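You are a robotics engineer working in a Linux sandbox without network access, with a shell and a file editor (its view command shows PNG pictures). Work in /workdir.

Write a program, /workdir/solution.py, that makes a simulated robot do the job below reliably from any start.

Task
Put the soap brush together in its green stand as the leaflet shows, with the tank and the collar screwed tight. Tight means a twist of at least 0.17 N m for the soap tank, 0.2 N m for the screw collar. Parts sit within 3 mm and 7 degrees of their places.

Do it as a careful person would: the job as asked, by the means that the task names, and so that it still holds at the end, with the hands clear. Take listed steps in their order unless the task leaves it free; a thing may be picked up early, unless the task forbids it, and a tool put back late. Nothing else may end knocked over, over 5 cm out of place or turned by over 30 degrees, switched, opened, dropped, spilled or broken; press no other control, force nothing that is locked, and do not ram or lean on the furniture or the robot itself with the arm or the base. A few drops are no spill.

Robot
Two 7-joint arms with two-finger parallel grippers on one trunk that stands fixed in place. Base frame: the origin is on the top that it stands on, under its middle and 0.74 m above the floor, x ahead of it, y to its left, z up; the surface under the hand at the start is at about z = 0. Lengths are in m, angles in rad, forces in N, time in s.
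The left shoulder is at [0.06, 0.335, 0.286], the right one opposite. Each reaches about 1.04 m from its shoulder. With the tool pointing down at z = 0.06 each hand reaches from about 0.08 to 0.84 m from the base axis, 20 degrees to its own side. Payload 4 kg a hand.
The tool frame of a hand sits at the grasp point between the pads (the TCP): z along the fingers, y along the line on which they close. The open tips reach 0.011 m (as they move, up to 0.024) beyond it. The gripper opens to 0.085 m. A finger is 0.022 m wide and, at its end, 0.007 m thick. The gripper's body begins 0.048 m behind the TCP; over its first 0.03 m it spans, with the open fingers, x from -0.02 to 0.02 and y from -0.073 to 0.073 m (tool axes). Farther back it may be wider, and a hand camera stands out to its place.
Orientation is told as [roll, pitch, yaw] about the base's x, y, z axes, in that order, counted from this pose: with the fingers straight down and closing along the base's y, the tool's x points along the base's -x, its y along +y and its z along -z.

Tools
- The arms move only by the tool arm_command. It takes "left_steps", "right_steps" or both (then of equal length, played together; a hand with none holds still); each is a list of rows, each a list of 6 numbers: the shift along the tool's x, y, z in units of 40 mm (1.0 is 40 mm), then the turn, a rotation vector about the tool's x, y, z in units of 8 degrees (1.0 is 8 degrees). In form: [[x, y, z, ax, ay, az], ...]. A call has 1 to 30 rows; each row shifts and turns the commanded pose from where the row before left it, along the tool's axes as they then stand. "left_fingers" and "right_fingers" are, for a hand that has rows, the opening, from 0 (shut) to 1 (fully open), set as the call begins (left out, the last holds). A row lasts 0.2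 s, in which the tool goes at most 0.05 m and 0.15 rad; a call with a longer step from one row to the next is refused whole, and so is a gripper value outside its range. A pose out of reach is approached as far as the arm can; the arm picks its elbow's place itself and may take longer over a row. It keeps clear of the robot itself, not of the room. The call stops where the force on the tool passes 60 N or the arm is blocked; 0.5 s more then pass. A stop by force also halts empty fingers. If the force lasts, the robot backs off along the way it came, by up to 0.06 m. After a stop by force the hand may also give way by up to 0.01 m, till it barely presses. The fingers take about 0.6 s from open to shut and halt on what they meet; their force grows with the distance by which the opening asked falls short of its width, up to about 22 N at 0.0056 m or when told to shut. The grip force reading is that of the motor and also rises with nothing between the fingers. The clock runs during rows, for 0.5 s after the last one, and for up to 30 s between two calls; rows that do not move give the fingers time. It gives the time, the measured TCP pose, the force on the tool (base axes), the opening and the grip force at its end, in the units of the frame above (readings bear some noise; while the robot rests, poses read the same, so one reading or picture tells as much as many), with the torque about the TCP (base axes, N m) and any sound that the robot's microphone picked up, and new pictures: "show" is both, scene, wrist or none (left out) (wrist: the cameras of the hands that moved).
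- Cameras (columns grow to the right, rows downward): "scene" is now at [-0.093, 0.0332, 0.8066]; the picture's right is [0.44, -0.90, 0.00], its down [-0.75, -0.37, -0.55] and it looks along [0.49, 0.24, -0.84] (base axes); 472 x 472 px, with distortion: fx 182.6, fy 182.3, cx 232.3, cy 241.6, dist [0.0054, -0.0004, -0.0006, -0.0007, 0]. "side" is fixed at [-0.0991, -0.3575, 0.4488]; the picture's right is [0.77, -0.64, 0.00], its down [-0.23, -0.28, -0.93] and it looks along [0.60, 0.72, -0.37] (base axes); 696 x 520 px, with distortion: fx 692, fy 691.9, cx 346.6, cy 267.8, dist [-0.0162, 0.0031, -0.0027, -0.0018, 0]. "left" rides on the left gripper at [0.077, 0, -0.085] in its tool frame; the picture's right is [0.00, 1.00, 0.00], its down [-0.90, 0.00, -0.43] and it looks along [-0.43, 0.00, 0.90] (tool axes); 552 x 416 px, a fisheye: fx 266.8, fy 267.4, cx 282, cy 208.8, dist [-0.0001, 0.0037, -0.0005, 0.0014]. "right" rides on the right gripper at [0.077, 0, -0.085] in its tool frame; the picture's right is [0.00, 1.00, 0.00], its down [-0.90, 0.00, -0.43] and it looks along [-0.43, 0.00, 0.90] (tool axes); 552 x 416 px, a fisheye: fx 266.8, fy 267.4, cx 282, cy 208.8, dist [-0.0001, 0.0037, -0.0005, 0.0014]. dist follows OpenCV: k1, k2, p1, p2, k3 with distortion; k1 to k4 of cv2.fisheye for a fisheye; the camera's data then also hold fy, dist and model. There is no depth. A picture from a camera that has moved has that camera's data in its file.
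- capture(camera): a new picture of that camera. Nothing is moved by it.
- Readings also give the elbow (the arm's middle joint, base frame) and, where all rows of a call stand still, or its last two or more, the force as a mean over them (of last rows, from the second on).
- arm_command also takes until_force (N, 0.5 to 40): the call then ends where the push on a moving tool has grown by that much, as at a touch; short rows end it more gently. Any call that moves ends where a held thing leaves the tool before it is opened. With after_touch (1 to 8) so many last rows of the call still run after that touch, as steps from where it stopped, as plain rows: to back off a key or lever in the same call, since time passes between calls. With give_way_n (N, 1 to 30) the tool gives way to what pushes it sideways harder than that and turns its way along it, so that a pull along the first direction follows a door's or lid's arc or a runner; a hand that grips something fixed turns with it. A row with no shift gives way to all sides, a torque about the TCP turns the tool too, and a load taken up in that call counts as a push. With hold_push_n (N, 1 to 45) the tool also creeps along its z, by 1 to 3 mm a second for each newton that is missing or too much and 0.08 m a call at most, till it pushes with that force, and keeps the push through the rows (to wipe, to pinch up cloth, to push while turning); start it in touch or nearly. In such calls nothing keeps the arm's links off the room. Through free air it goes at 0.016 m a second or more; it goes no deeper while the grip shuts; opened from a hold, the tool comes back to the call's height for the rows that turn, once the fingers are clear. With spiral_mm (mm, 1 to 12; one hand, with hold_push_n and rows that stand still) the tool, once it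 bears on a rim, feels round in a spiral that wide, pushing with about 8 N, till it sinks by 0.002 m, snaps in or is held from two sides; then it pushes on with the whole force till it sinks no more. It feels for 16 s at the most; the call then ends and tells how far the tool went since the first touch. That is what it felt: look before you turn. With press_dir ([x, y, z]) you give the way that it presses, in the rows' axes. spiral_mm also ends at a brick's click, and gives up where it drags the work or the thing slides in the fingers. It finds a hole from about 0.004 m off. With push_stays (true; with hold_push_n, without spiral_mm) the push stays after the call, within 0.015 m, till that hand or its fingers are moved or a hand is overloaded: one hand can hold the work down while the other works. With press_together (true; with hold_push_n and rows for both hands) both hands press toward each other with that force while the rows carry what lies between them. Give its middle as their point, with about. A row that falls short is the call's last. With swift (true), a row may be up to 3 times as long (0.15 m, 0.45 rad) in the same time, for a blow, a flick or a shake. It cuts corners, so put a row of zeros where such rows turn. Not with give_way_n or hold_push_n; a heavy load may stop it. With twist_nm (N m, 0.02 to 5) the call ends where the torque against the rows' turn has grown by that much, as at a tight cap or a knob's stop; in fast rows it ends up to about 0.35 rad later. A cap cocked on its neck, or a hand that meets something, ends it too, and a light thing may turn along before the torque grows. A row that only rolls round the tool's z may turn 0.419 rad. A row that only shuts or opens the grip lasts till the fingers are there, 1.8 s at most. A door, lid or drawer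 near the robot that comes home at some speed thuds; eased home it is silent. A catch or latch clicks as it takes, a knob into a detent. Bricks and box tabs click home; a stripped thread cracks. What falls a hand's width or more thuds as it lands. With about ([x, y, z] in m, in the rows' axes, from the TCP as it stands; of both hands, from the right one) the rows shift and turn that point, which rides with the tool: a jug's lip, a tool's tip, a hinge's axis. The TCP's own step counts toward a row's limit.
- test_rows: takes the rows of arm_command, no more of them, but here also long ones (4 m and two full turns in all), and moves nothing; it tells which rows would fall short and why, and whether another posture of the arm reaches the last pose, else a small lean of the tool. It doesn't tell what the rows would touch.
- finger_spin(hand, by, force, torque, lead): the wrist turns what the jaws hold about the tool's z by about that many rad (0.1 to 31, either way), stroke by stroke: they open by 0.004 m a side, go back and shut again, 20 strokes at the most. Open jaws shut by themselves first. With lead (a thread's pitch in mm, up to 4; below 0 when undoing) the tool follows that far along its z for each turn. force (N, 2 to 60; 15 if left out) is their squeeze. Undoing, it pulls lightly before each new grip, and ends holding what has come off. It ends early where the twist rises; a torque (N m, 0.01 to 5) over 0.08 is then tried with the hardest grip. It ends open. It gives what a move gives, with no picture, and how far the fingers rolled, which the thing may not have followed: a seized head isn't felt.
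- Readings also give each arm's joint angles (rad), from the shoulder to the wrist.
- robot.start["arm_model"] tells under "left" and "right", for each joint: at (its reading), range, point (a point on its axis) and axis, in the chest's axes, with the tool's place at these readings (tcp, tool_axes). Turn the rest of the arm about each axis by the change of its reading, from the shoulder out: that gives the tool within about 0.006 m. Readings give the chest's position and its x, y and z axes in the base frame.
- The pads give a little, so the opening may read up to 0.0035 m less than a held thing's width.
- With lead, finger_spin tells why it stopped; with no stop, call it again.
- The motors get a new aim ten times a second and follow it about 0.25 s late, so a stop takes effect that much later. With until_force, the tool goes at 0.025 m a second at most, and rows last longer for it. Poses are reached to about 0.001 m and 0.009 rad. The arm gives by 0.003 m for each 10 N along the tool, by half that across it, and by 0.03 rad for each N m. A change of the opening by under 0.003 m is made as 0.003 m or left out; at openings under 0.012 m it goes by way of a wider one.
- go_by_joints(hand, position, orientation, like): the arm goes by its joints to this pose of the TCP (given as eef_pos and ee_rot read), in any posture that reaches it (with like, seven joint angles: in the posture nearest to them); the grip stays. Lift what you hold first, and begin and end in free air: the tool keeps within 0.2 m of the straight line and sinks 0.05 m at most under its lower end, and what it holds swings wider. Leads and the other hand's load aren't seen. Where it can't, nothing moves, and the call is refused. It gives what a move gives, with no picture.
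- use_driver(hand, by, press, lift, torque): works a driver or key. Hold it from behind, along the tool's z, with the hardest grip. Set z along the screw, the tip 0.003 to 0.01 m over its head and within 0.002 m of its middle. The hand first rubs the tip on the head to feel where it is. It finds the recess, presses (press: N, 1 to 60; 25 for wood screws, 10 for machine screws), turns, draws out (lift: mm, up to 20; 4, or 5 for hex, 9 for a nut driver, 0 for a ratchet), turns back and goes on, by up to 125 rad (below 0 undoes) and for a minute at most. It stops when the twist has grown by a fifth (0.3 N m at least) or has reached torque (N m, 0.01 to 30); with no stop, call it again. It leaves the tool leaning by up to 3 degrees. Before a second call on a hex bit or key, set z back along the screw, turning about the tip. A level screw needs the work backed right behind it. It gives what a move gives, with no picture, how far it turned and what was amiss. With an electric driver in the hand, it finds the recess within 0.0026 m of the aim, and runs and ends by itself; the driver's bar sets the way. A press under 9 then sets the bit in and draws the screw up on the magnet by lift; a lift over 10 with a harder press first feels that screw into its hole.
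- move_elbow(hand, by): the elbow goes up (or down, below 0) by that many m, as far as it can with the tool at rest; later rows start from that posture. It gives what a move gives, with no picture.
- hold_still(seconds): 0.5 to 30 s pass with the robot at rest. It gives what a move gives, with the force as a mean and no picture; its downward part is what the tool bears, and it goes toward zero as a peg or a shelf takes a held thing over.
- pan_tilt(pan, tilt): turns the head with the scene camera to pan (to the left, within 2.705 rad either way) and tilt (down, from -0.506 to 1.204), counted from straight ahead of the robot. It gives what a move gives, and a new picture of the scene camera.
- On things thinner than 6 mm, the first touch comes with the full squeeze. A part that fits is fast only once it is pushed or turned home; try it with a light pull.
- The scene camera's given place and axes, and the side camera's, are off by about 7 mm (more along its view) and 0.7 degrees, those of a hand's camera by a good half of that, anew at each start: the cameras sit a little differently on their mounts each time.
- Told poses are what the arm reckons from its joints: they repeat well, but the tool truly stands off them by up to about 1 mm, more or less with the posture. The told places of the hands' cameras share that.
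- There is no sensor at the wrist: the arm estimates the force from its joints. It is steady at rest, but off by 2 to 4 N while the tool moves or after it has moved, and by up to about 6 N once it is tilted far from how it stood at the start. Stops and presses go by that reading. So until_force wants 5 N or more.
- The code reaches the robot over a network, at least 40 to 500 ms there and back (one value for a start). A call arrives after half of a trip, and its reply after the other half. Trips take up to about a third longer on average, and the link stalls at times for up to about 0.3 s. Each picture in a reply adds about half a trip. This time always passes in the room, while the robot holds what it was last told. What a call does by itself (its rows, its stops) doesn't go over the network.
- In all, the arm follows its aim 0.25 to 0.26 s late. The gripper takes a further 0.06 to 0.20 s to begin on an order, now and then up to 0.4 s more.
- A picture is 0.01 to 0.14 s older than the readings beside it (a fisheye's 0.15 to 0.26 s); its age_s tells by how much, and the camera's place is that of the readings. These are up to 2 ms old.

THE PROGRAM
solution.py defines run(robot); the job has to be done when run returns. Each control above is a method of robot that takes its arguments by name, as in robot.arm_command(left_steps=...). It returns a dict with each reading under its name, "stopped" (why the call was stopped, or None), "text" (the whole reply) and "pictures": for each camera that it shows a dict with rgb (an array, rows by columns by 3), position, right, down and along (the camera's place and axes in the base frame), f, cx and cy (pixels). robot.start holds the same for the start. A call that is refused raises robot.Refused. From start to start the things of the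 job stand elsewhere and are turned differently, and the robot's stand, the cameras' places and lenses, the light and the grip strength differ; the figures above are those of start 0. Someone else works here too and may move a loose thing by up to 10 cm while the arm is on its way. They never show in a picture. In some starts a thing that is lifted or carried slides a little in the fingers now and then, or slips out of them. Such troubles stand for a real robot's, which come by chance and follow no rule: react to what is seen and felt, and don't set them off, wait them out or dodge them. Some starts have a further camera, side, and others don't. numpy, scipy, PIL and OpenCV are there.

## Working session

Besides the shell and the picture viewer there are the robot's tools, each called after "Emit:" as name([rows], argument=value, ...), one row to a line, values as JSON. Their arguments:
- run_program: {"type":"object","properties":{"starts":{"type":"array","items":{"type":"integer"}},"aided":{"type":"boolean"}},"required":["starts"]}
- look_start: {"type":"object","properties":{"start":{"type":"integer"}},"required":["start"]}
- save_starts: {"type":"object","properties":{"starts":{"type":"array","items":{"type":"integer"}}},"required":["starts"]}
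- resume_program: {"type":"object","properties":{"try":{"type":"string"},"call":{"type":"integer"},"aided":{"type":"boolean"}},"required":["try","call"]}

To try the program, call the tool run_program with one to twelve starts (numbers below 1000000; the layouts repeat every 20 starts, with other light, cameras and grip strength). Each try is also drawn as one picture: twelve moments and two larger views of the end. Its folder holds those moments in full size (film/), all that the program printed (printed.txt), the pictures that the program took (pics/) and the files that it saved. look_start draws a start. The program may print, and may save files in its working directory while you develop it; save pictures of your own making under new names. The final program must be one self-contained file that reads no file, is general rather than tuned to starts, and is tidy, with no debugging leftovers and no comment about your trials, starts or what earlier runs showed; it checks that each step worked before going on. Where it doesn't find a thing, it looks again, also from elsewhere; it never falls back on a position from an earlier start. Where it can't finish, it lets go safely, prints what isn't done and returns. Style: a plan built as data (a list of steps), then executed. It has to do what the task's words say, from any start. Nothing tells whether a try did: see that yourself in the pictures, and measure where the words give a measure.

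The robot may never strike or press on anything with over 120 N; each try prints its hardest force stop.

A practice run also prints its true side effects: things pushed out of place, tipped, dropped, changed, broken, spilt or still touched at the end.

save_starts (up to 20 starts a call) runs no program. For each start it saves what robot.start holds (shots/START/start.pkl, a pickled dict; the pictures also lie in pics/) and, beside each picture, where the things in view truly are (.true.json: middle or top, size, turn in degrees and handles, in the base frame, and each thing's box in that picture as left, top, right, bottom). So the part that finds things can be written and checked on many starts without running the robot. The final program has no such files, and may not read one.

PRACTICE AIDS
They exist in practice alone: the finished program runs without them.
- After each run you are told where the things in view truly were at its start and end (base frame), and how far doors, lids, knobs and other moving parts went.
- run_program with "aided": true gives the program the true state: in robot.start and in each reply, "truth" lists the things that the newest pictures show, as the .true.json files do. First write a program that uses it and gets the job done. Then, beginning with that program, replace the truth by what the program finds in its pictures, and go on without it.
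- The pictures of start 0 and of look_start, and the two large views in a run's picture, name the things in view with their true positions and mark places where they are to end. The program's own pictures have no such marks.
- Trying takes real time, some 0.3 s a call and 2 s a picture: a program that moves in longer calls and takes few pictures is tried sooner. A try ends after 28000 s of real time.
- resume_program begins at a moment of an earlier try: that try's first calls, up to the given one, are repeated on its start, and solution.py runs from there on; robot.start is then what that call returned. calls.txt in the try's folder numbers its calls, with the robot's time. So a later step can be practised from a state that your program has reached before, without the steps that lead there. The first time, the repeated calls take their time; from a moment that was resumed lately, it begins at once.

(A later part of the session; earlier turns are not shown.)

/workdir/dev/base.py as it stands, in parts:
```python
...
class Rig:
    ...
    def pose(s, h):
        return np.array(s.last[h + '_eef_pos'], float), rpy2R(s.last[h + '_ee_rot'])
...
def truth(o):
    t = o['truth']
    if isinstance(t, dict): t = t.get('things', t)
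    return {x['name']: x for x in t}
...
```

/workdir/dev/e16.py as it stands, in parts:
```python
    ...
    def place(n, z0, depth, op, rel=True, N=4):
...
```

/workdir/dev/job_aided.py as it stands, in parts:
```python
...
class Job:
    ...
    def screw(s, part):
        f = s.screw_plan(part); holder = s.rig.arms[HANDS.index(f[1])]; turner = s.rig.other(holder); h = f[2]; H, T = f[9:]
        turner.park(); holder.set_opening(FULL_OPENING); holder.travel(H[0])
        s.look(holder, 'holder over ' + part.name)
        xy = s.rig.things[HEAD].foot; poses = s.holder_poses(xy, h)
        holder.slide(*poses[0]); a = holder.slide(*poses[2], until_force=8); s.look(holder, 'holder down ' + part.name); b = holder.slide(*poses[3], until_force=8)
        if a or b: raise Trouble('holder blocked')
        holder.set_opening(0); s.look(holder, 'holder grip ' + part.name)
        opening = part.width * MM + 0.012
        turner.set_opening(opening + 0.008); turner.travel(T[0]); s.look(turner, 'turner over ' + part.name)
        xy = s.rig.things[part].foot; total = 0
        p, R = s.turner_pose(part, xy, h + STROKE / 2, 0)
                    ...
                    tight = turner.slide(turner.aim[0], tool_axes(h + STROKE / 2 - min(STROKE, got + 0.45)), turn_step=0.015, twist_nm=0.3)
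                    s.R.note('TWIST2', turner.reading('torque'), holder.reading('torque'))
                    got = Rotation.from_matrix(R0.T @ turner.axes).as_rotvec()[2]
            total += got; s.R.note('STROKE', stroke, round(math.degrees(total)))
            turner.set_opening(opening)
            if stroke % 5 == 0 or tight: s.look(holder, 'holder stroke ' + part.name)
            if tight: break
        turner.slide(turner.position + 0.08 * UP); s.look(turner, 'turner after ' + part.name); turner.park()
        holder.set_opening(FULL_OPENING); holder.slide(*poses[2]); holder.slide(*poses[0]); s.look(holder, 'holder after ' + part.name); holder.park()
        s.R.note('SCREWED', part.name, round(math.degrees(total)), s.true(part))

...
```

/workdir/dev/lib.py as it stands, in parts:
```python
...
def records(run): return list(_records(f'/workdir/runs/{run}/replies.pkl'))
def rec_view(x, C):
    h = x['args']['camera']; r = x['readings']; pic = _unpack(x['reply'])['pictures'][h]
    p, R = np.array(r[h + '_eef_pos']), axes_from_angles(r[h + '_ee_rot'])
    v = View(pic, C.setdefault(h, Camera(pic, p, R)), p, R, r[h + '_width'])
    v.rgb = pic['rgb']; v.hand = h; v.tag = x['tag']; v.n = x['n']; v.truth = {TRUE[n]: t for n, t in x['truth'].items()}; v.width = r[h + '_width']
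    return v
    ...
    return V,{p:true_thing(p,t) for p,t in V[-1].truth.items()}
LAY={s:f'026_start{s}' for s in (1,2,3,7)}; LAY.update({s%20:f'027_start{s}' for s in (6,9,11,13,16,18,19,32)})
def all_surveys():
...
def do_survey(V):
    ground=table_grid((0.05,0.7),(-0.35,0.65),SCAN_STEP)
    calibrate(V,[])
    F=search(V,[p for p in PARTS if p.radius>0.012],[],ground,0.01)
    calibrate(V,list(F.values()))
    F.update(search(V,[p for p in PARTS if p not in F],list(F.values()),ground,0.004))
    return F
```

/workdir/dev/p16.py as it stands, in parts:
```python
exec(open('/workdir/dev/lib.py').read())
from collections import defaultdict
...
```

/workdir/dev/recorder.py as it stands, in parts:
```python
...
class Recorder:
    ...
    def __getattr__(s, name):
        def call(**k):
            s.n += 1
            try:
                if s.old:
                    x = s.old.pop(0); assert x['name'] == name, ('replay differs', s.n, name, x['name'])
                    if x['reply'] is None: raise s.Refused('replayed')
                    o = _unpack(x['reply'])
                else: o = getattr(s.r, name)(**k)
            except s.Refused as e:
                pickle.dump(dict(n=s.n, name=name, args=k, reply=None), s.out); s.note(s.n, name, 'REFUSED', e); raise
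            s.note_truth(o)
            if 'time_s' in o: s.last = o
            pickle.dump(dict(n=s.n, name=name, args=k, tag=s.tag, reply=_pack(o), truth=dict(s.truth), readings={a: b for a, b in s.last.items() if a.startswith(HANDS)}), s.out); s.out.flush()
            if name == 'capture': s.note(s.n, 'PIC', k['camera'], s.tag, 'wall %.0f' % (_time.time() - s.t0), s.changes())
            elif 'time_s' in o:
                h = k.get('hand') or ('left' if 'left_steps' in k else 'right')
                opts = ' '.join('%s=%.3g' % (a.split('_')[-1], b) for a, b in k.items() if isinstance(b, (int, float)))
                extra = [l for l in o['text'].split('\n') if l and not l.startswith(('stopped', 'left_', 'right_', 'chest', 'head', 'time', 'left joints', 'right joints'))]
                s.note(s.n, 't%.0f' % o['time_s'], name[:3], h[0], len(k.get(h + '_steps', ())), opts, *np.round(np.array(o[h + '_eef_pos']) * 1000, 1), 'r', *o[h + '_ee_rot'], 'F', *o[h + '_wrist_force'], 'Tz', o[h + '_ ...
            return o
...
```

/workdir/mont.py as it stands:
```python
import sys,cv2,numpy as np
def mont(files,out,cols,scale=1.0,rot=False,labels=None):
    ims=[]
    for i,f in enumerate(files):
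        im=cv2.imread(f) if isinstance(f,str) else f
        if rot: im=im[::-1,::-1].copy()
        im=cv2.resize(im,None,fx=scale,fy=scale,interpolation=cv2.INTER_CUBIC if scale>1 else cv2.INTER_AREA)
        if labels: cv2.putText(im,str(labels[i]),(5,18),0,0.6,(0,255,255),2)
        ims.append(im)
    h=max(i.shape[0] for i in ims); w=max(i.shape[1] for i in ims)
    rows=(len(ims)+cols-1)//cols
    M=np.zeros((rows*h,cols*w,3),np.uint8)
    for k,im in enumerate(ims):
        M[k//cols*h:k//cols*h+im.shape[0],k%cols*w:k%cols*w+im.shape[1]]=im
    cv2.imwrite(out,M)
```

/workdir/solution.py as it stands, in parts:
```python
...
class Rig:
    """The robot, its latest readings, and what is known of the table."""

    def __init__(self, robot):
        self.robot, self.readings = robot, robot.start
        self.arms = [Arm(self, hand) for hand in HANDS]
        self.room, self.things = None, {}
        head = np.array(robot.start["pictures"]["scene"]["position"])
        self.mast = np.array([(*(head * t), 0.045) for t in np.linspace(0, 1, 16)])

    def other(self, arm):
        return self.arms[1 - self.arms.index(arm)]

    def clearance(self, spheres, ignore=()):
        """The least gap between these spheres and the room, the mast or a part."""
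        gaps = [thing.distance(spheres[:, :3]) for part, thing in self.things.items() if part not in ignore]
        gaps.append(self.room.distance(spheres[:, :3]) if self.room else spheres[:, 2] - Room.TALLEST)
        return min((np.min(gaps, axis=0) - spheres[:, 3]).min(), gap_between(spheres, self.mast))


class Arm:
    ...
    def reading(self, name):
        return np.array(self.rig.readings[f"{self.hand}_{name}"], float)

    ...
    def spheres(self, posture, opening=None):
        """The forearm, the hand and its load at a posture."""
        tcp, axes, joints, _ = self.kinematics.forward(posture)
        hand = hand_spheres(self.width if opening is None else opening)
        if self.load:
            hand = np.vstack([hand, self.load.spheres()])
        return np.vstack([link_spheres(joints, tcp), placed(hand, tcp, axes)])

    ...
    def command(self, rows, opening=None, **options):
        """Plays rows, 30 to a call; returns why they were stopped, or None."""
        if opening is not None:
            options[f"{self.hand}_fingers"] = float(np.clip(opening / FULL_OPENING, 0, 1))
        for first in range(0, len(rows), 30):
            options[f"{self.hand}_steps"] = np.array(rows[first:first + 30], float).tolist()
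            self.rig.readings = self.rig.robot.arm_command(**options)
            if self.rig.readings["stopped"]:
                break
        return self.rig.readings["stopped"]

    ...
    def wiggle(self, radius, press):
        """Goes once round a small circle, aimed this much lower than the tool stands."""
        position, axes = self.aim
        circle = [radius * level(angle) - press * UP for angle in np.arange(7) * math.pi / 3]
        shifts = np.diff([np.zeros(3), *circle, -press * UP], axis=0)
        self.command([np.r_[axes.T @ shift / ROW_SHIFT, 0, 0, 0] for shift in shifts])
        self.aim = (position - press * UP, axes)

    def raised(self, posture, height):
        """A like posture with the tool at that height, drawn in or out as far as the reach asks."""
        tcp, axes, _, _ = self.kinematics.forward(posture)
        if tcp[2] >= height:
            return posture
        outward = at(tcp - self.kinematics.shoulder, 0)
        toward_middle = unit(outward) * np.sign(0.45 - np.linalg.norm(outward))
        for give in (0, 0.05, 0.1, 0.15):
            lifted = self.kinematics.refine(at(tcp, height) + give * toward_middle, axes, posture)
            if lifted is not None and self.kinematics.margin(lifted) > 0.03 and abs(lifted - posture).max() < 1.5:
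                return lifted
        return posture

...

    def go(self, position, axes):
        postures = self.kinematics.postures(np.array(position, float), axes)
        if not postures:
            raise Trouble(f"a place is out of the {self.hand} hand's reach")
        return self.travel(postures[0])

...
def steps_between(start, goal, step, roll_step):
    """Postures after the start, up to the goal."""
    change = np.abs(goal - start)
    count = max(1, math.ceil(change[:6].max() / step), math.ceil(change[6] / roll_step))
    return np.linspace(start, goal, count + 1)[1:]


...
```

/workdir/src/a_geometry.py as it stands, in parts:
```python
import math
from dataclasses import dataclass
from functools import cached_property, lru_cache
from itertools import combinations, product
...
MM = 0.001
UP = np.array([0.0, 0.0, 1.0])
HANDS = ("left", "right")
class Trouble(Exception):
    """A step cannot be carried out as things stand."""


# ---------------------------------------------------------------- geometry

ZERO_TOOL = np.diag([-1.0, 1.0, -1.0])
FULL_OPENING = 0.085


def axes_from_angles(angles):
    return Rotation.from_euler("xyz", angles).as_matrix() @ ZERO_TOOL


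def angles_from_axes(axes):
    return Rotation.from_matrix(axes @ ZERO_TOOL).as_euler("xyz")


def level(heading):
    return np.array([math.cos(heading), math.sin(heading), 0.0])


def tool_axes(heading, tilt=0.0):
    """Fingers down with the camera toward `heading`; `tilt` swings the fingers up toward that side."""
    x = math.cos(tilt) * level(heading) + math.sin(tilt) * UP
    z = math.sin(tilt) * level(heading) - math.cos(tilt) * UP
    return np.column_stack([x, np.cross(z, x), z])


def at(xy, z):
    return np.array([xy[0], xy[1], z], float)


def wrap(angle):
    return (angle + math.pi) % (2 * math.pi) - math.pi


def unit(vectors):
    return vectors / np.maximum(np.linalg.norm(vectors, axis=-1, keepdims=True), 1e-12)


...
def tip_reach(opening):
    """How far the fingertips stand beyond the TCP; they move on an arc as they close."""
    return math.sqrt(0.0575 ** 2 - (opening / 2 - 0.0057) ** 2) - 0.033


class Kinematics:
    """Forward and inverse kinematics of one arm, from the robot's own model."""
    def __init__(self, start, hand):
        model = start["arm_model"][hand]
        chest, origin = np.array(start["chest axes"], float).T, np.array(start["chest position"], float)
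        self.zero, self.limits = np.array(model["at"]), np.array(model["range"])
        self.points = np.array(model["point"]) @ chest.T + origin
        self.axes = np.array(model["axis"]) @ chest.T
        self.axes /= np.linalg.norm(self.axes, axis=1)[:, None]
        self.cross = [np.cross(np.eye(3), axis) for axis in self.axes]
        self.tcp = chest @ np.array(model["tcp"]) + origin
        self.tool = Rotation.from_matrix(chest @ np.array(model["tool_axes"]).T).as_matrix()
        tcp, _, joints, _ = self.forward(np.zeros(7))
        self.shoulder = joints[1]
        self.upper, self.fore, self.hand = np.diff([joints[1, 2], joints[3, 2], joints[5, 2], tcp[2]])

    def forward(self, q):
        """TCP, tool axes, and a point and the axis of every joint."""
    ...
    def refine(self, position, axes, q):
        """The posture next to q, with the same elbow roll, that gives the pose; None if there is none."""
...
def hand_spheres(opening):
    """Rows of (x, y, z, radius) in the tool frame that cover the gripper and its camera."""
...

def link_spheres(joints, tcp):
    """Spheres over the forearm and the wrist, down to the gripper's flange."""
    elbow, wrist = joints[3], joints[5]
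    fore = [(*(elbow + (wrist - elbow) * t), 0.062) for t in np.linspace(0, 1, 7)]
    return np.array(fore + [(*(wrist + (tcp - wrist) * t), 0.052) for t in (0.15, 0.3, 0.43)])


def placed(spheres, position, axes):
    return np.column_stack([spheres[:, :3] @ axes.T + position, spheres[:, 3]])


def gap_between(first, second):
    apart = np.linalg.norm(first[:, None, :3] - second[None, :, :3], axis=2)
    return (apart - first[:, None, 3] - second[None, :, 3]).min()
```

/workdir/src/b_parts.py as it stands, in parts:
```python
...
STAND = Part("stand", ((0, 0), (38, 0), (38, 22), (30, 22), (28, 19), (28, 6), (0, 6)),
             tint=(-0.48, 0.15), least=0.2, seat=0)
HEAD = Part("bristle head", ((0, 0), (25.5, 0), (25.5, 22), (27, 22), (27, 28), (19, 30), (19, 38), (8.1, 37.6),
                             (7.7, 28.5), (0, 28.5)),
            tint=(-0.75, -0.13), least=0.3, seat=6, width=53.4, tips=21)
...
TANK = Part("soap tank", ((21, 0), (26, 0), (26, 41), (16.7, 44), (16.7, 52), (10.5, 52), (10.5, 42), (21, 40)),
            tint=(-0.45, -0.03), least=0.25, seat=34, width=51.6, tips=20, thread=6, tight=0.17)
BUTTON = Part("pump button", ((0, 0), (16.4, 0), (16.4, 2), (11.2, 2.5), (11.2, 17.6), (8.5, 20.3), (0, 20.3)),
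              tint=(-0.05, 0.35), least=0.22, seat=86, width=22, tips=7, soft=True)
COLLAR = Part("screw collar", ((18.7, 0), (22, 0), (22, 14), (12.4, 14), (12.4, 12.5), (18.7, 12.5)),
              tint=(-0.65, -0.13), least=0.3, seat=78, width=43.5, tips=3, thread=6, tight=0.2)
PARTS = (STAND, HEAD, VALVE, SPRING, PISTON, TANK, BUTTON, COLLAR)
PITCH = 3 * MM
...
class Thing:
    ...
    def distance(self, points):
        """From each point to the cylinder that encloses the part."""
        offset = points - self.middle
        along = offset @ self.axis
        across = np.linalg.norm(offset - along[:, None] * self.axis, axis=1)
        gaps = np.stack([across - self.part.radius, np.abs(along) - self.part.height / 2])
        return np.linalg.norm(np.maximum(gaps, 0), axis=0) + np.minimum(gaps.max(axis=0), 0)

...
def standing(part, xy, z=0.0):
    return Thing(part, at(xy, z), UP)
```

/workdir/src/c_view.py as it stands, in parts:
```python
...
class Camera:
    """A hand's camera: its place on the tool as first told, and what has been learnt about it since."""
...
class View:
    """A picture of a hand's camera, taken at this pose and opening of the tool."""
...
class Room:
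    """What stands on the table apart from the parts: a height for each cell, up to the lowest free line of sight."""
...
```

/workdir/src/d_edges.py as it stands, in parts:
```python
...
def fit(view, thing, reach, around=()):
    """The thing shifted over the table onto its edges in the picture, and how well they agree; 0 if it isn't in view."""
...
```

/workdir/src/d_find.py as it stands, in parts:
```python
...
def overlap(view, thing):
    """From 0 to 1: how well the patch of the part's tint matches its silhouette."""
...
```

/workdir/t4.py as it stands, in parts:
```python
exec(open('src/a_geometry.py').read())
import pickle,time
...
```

```bash
cd /workdir && python - <<'E'
s=open('src/a_geometry.py').read()
s=s.replace('''    """A step cannot be carried out as things stand."""
''','''    """A step cannot be carried out as things stand."""


class Lost(Trouble):
    """Something is not where it was thought to be."""
''')
s=s.replace("import math\n","import math\nfrom collections import Counter\n")
open('src/a_geometry.py','w').write(s)
E
cat > src/e_motion.py <<'E'


# ---------------------------------------------------------------- motion

ROW_SHIFT, ROW_TURN = 0.04, math.radians(8)
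STILL = [0.0] * 6
PARKED = {"left": ((0.33, 0.64, 0.34), 1.4), "right": ((0.33, -0.48, 0.34), -1.4)}
FENCE = np.array([(1, 0, 0.68), (0.894, 0.447, 0.787), (0, 1, 0.8), (0, -1, 0.66)])     # a x + b y stays under c
TUCKED = (-0.15, 0.0, 2.25)     # the second to fourth joints where the wrist has room to turn over


class Rig:
    """The robot, its latest readings, and what is known of the table."""

    def __init__(self, robot):
        self.robot, self.readings = robot, robot.start
        self.arms = [Arm(self, hand) for hand in HANDS]
        self.room, self.things = None, {}
        head = np.array(robot.start["pictures"]["scene"]["position"])
        mast = [(*(head * t), 0.045) for t in np.linspace(0, 1, 16)]
        posts = [(*at(arm.kinematics.shoulder, z), 0.065) for arm in self.arms for z in np.linspace(0.03, 0.3, 6)]
        self.trunk = np.array(mast + posts)

    def other(self, arm):
        return self.arms[1 - self.arms.index(arm)]

    def clearance(self, spheres, ignore=()):
        """The least gap between these spheres and the room, the trunk or a part."""
        centres = spheres[:, :3]
        gaps = [thing.distance(centres) for part, thing in self.things.items() if part not in ignore]
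        gaps.append(self.room.distance(centres) if self.room else centres[:, 2] - Room.TALLEST)
        gaps.append((FENCE[:, 2] - centres[:, :2] @ FENCE[:, :2].T).min(axis=1))
        return min((np.min(gaps, axis=0) - spheres[:, 3]).min(), gap_between(spheres, self.trunk))


class Arm:
    def __init__(self, rig, hand):
        self.rig, self.hand = rig, hand
        self.kinematics = Kinematics(rig.robot.start, hand)
        self.camera = Camera(rig.robot.start["pictures"][hand], self.position, self.axes)
        self.aim = (self.position, self.axes)
        self.load = None        # the held part as a Thing in the tool frame

    def reading(self, name):
        return np.array(self.rig.readings[f"{self.hand}_{name}"], float)

    position = property(lambda self: self.reading("eef_pos"))
    axes = property(lambda self: axes_from_angles(self.reading("ee_rot")))
    joints = property(lambda self: self.reading("joint angles"))
    width = property(lambda self: float(self.reading("width")))
    parked = property(lambda self: np.linalg.norm(self.position - PARKED[self.hand][0]) < 0.02)

    def spheres(self, posture, opening=None):
        """The forearm, the hand and its load at a posture."""
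        tcp, axes, joints, _ = self.kinematics.forward(posture)
        hand = hand_spheres(self.width if opening is None else opening)
        if self.load:
            hand = np.vstack([hand, self.load.spheres()])
        return np.vstack([link_spheres(joints, tcp), placed(hand, tcp, axes)])

    def look(self):
        picture = self.rig.robot.capture(camera=self.hand)["pictures"][self.hand]
        return View(picture, self.camera, self.position, self.axes, self.width)

    def command(self, rows, opening=None, **stops):
        """Sets the fingers if asked, then plays rows, 30 to a call; returns why they were stopped, or None."""
        options = dict(stops)
        if opening is not None:
            rows = [STILL, *rows]
            options[f"{self.hand}_fingers"] = float(np.clip(opening / FULL_OPENING, 0, 1))
        for first in range(0, len(rows), 30):
            options[f"{self.hand}_steps"] = np.array(rows[first:first + 30], float).tolist()
            self.rig.readings = self.rig.robot.arm_command(**options)
            if self.rig.readings["stopped"]:
                break
        return self.rig.readings["stopped"]

    def set_opening(self, opening):
        if abs(opening - self.width) > 0.002:
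            self.command([STILL], opening)

    def slide(self, position, axes=None, opening=None, step=0.04, **stops):
        """A straight move with a steady turn from the pose last commanded; tells whether one of `stops` ended it."""
        start, start_axes = self.aim
        axes = start_axes if axes is None else axes
        shift, turn = start_axes.T @ (position - start), Rotation.from_matrix(start_axes.T @ axes).as_rotvec()
        count = max(1, math.ceil(np.linalg.norm(shift) / step), math.ceil(np.linalg.norm(turn) / 0.14))
        rows = [np.r_[Rotation.from_rotvec(-turn * k / count).apply(shift) / ROW_SHIFT, turn / ROW_TURN] / count
                for k in range(count)]
        stopped = self.command(rows, opening, **stops)
        self.aim = (position, axes)
        if stopped:
            way = unit(position - start)
            self.aim = (start + way * (way @ (self.position - start)), self.axes if turn @ turn > 1e-3 else axes)
        if np.linalg.norm(self.aim[0] - self.position) > 0.008 or stopped and not stops:
            self.aim = (self.position, self.axes)
            raise Trouble(f"the {self.hand} hand fell short of its aim ({stopped or 'out of reach'})")
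        return bool(stopped)

    def rise(self, by, **options):
        return self.slide(self.aim[0] + by * UP, **options)

    def wiggle(self, radius, press):
        """Goes once round a small circle, aimed this much lower than the tool stands."""
        position, axes = self.aim
        circle = [radius * level(angle) - press * UP for angle in np.arange(7) * math.pi / 3]
        shifts = np.diff([np.zeros(3), *circle, -press * UP], axis=0)
        stopped = self.command([np.r_[axes.T @ shift / ROW_SHIFT, 0, 0, 0] for shift in shifts])
        self.aim = (self.position if stopped else position - press * UP, axes)

    def raised(self, posture, height):
        """A like posture with the tool at that height, drawn in or out as far as the reach asks."""
        tcp, axes, _, _ = self.kinematics.forward(posture)
        if tcp[2] >= height:
            return posture
        outward = at(tcp - self.kinematics.shoulder, 0)
        toward_middle = unit(outward) * np.sign(0.45 - np.linalg.norm(outward))
        for give in (0, 0.05, 0.1, 0.15):
            lifted = self.kinematics.refine(at(tcp, height) + give * toward_middle, axes, posture)
            if lifted is not None and self.kinematics.margin(lifted) > 0.03 and abs(lifted - posture).max() < 1.5:
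                return lifted
        return posture

    def routes(self, start, goal):
        """Ways to a posture, the simplest first: straight, over ever higher, then with the arm tucked in."""
        ends = [(self.raised(start, height), self.raised(goal, height))
                for height in (0.0, 0.13, 0.17, 0.22, 0.28, 0.34, 0.42)]
        for leave, arrive in ends:
            yield [start, leave, arrive, goal]
        for (leave, arrive), swing in product(ends[3::2], (0.0, 0.5, -0.5)):
            yield [start, leave, np.r_[swing, TUCKED, leave[4:]], np.r_[swing, TUCKED, arrive[4:]], arrive, goal]

    def route(self, goal):
        """Postures on the way to the goal: the simplest way that keeps clear of everything."""
        other = self.rig.other(self)
        other_arm = other.spheres(other.joints)

        def gap(spheres):
            return min(self.rig.clearance(spheres), gap_between(spheres, other_arm), min(spheres[:, 2] - spheres[:, 3]))

        ends = [(spheres, gap(spheres)) for spheres in (self.spheres(self.joints), self.spheres(goal))]

        def spare(posture):
            spheres = self.spheres(posture)
            wanted = [end_gap - 0.004 + 0.1 * np.abs(spheres - end).max() for end, end_gap in ends]
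            return gap(spheres) - min(0.02, *wanted)

        best = (-0.012, None)
        for stops in self.routes(self.joints, goal):
            least = min(spare(q) for a, b in zip(stops, stops[1:]) for q in steps_between(a, b, 0.04, 0.25))
            if least >= 0:
                return stops
            best = max(best, (least, stops), key=lambda way: way[0])
        if best[1] is None:
            raise Trouble(f"the {self.hand} arm has no clear way")
        return best[1]

    def travel(self, goal):
        """Goes to a posture in short hops of the joints."""
        stops = self.route(goal)
        for a, b in zip(stops, stops[1:]):
            for posture in steps_between(a, b, 0.7, 3.2) if abs(b - a).max() > 0.002 else ():
                self.aim = self.kinematics.forward(posture)[:2]
                self.rig.readings = self.rig.robot.go_by_joints(
                    hand=self.hand, position=self.aim[0].tolist(), orientation=angles_from_axes(self.aim[1]).tolist(),
                    like=posture.tolist())
                if self.rig.readings["stopped"]:
                    self.aim = (self.position, self.axes)
                    raise Trouble(f"the {self.hand} arm was {self.rig.readings['stopped']}")

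    def go(self, position, axes):
        postures = self.kinematics.postures(np.array(position, float), axes)
        if not postures:
            raise Trouble(f"a place is out of the {self.hand} hand's reach")
        self.travel(postures[0])

    def park(self):
        position, heading = PARKED[self.hand]
        if not self.parked:
            self.go(position, tool_axes(heading))


def steps_between(start, goal, step, roll_step):
    """Postures after the start, up to the goal."""
    change = np.abs(goal - start)
    count = max(1, math.ceil(change[:6].max() / step), math.ceil(change[6] / roll_step))
    return np.linspace(start, goal, count + 1)[1:]
E
python - <<'E'
s=open('/workdir/src/e_motion.py').read()
old=s[s.index("                self.aim = self.kinematics.forward(posture)[:2]"):s.index("    def go(self")]
new='''                tcp, axes, _, _ = self.kinematics.forward(posture)
                self.rig.readings = self.rig.robot.go_by_joints(
                    hand=self.hand, position=tcp.tolist(), orientation=angles_from_axes(axes).tolist(),
                    like=posture.tolist())
                if self.rig.readings["stopped"]:
                    self.aim = (self.position, self.axes)
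                    raise Trouble(f"the {self.hand} arm was {self.rig.readings['stopped']}")
                self.aim = (tcp, axes)

'''
open('/workdir/src/e_motion.py','w').write(s.replace(old,new))
E
cat > src/f_plans.py <<'E'


# ---------------------------------------------------------------- choosing grasps

HEADINGS = np.arange(24) * math.pi / 12
TILTS = (0.0, 0.2, -0.2, 0.35, -0.35)
AMPLE = 0.015           # a gap that needs no bettering
LOOK_BACK = 0.04        # with a part in hand the camera looks from this far aside
HOLDER_TILT, HOLDER_TIPS, HOLDER_REACH = 1.187, 0.0245, 0.012
STROKE = 1.1


def wide(part):
    """An opening between whose fingers the camera sees the part."""
    return min(FULL_OPENING, part.width * MM + 0.026)


def narrow(part):
    """An opening that just passes over the part."""
    return part.width * MM + 0.014


def grip_pose(part, foot, heading, tilt):
    """Where the tool holds a standing part."""
    axes = tool_axes(heading, tilt)
    contact = min(0.007, (part.height - part.tips * MM) / 2)
    height = part.tips * MM + 0.011 * abs(math.sin(tilt)) + contact * math.cos(tilt)
    return foot + height * UP - (tip_reach(part.width * MM) - contact) * axes[:, 2], axes


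def pick_poses(thing, heading, tilt):
    """(position, axes, opening) well over a part, just over it and round it."""
    part = thing.part
    position, axes = grip_pose(part, thing.foot, heading, tilt)
    over = position + (part.height - part.tips * MM) * UP
    return [(over + 0.06 * UP, axes, wide(part)), (over + 0.012 * UP, axes, wide(part)), (position, axes, narrow(part))]


def place_poses(part, xy, top, heading, tilt):
    """(position, axes, opening) with a held part beside the stack, over it and on it."""
    position, axes = grip_pose(part, at(xy, 0), heading, tilt)
    return [(position + (top + 0.03) * UP - LOOK_BACK * level(heading), axes, narrow(part)),
            (position + (top + 0.012) * UP, axes, narrow(part)),
            (position + (part.seat + part.thread) * MM * UP, axes, narrow(part))]


def holder_poses(xy, top, heading):
    """The poses on the way to holding the seated bristle head from the side, just over the stand's rim."""
    axes = tool_axes(heading, HOLDER_TILT)
    corner = at(xy, HOLDER_TIPS) + HOLDER_REACH * level(heading)
    position = corner + 0.011 * axes[:, 0] - tip_reach(HEAD.width * MM) * axes[:, 2]
    back = position - 0.02 * level(heading)
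    return [(place, axes, FULL_OPENING) for place in (back + (top + 0.01) * UP, back + 0.04 * UP, back, position)]


def turner_pose(part, xy, heading, rolled=0.0, turned=0.0):
    """Where the tool holds a part that has been turned so far on its thread, `rolled` into a stroke."""
    sunk = min(part.thread * MM, turned / (2 * math.pi) * PITCH)
    tips = 0.066 if part is TANK else (part.seat + part.thread + part.tips) * MM - sunk
    return at(xy, tips + tip_reach(part.width * MM)), tool_axes(heading + STROKE / 2 - rolled)


def follow(arm, poses, ignore, branch=0):
    """Like postures for a run of poses, and the least gap that they leave; no postures if one is out of reach."""
    postures = arm.kinematics.postures(*poses[0][:2])[branch:branch + 1]
    for position, axes, _ in poses[1:] if postures else ():
        postures.append(arm.kinematics.refine(position, axes, postures[-1]))
        if postures[-1] is None or arm.kinematics.margin(postures[-1]) < 0.05:
            return [], 0.0
    gaps = [arm.rig.clearance(arm.spheres(posture, pose[2]), ignore) for posture, pose in zip(postures, poses)]
    return postures, min(gaps, default=0.0)


def ways(arm, poses_for, ignore):
    """(merit, heading, first posture) for each heading at which the arm can take a run of poses."""
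    found = []
    for heading in HEADINGS:
        postures, gap = follow(arm, poses_for(heading), ignore)
        if postures:
            margin = min(map(arm.kinematics.margin, postures))
            found.append((min(gap, AMPLE) + 0.05 * min(gap, 0.04) + 0.002 * min(margin, 0.5), heading, postures[0]))
    return found


@dataclass
class Grasp:
    """How a part is taken and how it is put in its place."""

    merit: float
    arm: Arm
    tilt: float
    pick_heading: float
    place_heading: float

    def resembles(self, other):
        return self.arm is other.arm and abs(wrap(self.pick_heading - other.pick_heading)) < 0.5


def choose_grasp(rig, thing, stack, failed):
    """The roomiest and quickest way to bring a thing to the stack, unlike the ways that have failed."""
    part, xy, top = thing.part, rig.things[STAND].foot, top_of(rig, stack)
    grasps = []
    for tilt in TILTS:
        for arm in rig.arms:
            picks = ways(arm, lambda heading: pick_poses(thing, heading, tilt), [part])
            places = picks and ways(arm, lambda heading: place_poses(part, xy, top, heading, tilt), [*stack, part])
            for (pick_merit, pick_heading, a), (place_merit, place_heading, b) in product(picks, places):
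                effort = abs(a[6] - arm.joints[6]) + 2 * abs(a[6] - b[6]) + 4 * arm.parked + 40 * abs(tilt)
                grasp = Grasp(min(pick_merit, place_merit) - 0.0005 * effort, arm, tilt, pick_heading, place_heading)
                grasp.merit -= 0.004 * sum(map(grasp.resembles, failed))
                grasps.append(grasp)
        best = max(grasps, key=lambda grasp: grasp.merit, default=None)
        if best and best.merit > AMPLE - 0.005:
            break
    if not best or best.merit < -0.015:
        raise Trouble(f"no hand has room to take the {part.name}")
    return best


@dataclass
class Hold:
    """How one hand holds the brush while the other screws a part on, and the postures in which they begin."""

    merit: float
    holder: Arm
    heading: float
    holder_posture: np.ndarray
    turner_posture: np.ndarray


def choose_hold(rig, part, stack, failed):
    """The roomiest way for both hands to screw a part on, unlike the ways that have failed."""
    xy, top = rig.things[STAND].foot, top_of(rig, stack)
    holds = []
    for holder, heading in product(rig.arms, np.arange(36) * math.pi / 18):
        turner = rig.other(holder)
        strokes = [(*turner_pose(part, xy, heading, rolled), narrow(part)) for rolled in (0, STROKE / 2, STROKE)]
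        turning, turner_gap = follow(turner, [(strokes[0][0] + 0.08 * UP, *strokes[0][1:]), *strokes], stack)
        for branch in (0, 1) if turning else ():
            holding, holder_gap = follow(holder, holder_poses(xy, top, heading), stack, branch)
            if holding:
                a, b = holder.spheres(holding[-1]), turner.spheres(turning[2])
                gap = min(turner_gap, holder_gap, gap_between(a[:LINKS], b), gap_between(a, b[:LINKS]), 0.03)
                merit = gap + 0.01 * min(0.4, *map(holder.kinematics.margin, holding)) - 0.001 * abs(holding[0][4])
                merit -= 0.01 * sum(hold.holder is holder and abs(wrap(hold.heading - heading)) < 0.3 for hold in failed)
                holds.append(Hold(merit, holder, heading, holding[0], turning[0]))
    best = max(holds, key=lambda hold: hold.merit, default=None)
    if not best or best.merit < -0.015:
        raise Trouble("the hands have no room to hold and turn the brush")
    return best


def top_of(rig, stack):
    return max(rig.things[part].foot[2] + part.height for part in stack)
E
python - <<'E'
s=open('/workdir/src/a_geometry.py').read()
s=s.replace('''def link_spheres(joints, tcp):
    """Spheres over the forearm and the wrist, down to the gripper's flange."""
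    elbow, wrist = joints[3], joints[5]
    fore = [(*(elbow + (wrist - elbow) * t), 0.062) for t in np.linspace(0, 1, 7)]''','''def link_spheres(joints, tcp):
    """Spheres over the forearm and the wrist, down to the gripper's flange."""
    elbow, wrist = joints[3], joints[5]
    fore = [(*(elbow + (wrist - elbow) * t), 0.062) for t in np.linspace(0, 1, LINKS - 3)]''')
s=s.replace("FULL_OPENING = 0.085\n","FULL_OPENING = 0.085\nLINKS = 10      # how many spheres stand for a forearm and its wrist\n")
open('/workdir/src/a_geometry.py','w').write(s)
E
cat > /tmp/t.py <<'E'
exec(open('/workdir/dev/lib.py').read())
for s in (1,3,7):
    C={}; R=[x for x in records(f'026_start{s}') if x['name']=='capture']
    V=[rec_view(x,C) for x in R if x['tag']=='survey']; F=do_survey(V)
    for x in R:
        if not x['tag'].startswith(('holder over','holder after','turner')): continue
        p=[q for q in PARTS if x['tag'].endswith(q.name)][0]; k=PARTS.index(p)
        v=rec_view(x,C); base=np.array(v.truth[HEAD]['centre'])
        st=[standing(q,base,(q.seat+q.thread*(q is p and 'over' in x['tag']))*MM) for q in PARTS[:k+1]]; row=[]
        for t in st:
            if t.part in (STAND,HEAD,TANK,BUTTON,COLLAR):
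                f,a=fit(v,t,0.006,[o for o in st if o is not t]); row.append('%s %.2f*%.2f %s'%(t.part.name.split()[-1],a,overlap(v,f),np.round((f.foot-t.foot)[:2]*1000,1)))
        print(s,x['tag'][:12],' | '.join(row))
E
python /tmp/t.py
```

```text
1 holder over  stand 0.63*0.29 [ 0.4 -0.5] | head 0.52*0.56 [2.  1.4] | tank 0.72*0.77 [ 0.5 -0.7]
1 turner over  stand 0.57*0.26 [-0.1 -1. ] | head 0.51*0.52 [-1.6 -4.6] | tank 0.73*0.67 [-0.4 -1.3]
1 turner after stand 0.61*0.26 [-0.2 -0.7] | head 0.51*0.53 [-1.2 -2.3] | tank 0.76*0.67 [ 0.  -0.9]
1 holder after stand 0.64*0.30 [-0.6 -0.8] | head 0.54*0.54 [0.4 0.4] | tank 0.76*0.77 [-0.1 -0.7]
3 holder over  stand 0.74*0.12 [ 0.7 -1.1] | head 0.41*0.50 [ 2.3 -4.9] | tank 0.60*0.70 [ 0.3 -1. ]
3 turner over  stand 0.54*0.19 [ 6.5 -4.9] | head 0.54*0.50 [ 2.9 -2.5] | tank 0.77*0.66 [ 0.3 -0.5]
3 turner after stand 0.68*0.25 [ 0.7 -0.3] | head 0.52*0.54 [ 1.2 -2.2] | tank 0.77*0.64 [ 0.6 -0.3]
3 holder after stand 0.72*0.12 [0.7 0.1] | head 0.54*0.52 [0.2 1.9] | tank 0.67*0.69 [0.7 0. ]
3 holder over  stand 0.59*0.21 [-0.7 -0.9] | head 0.52*0.53 [-0.2  1.4] | tank 0.61*0.51 [ 0.6 -0.8] | button 0.88*0.54 [-0.2 -1.1] | collar 0.94*0.63 [ 0.3 -0.7]
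3 turner over  stand 0.59*0.23 [ 4.8 -3.9] | head 0.57*0.54 [ 1.5 -1.7] | tank 0.83*0.48 [ 0.  -0.6] | button 0.73*0.54 [-0.1 -1.1] | collar 0.87*0.55 [ 0.1 -0.7]
3 turner after stand 0.55*0.22 [ 1.8 -4.8] | head 0.54*0.53 [ 0.3 -1.8] | tank 0.85*0.46 [-0.2 -0.3] | button 0.82*0.58 [-0.4 -0.6] | collar 0.88*0.49 [-0.1 -0.5]
3 holder after stand 0.60*0.23 [ 0.1 -1. ] | head 0.56*0.50 [0.  1.7] | tank 0.65*0.54 [ 0.6 -0.5] | button 0.88*0.59 [-0.3 -0.8] | collar 0.92*0.58 [ 0.3 -0.1]
7 holder over  stand 0.71*0.22 [ 1.3 -0.4] | head 0.40*0.52 [4.9 2. ] | tank 0.67*0.73 [0.7 0.8]
7 turner over  stand 0.48*0.11 [0.5 6.4] | head 0.43*0.48 [1.4 3. ] | tank 0.64*0.58 [0.5 0.3]
7 turner after stand 0.48*0.15 [0.9 5.3] | head 0.49*0.49 [1.4 2.4] | tank 0.69*0.59 [0.5 0.5]
7 holder after stand 0.74*0.24 [ 1.5 -0.5] | head 0.56*0.55 [-0.9  0.1] | tank 0.73*0.72 [0.6 0.6]
7 holder over  stand 0.75*0.26 [ 1.4 -1. ] | head 0.53*0.54 [-0.8 -0.5] | tank 0.79*0.52 [0.7 0.5] | button 0.87*0.54 [0.7 0.6] | collar 0.94*0.65 [0.7 0.3]
7 turner over  stand 0.50*0.15 [0.1 4.8] | head 0.57*0.50 [1.1 2.1] | tank 0.70*0.44 [ 0.1 -0.4] | button 0.85*0.53 [-0.1  0.2] | collar 0.88*0.54 [0.3 0. ]
7 turner after stand 0.50*0.17 [1.2 4.6] | head 0.55*0.49 [1.6 1.7] | tank 0.76*0.44 [0.5 0. ] | button 0.75*0.59 [0.8 0.3] | collar 0.77*0.47 [1.1 0.5]
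7 holder after stand 0.75*0.27 [ 1.3 -0.7] | head 0.53*0.51 [-1.3 -0.3] | tank 0.83*0.54 [0.4 0.8] | button 0.87*0.58 [0.4 0.8] | collar 0.91*0.61 [0.  0.5]
```

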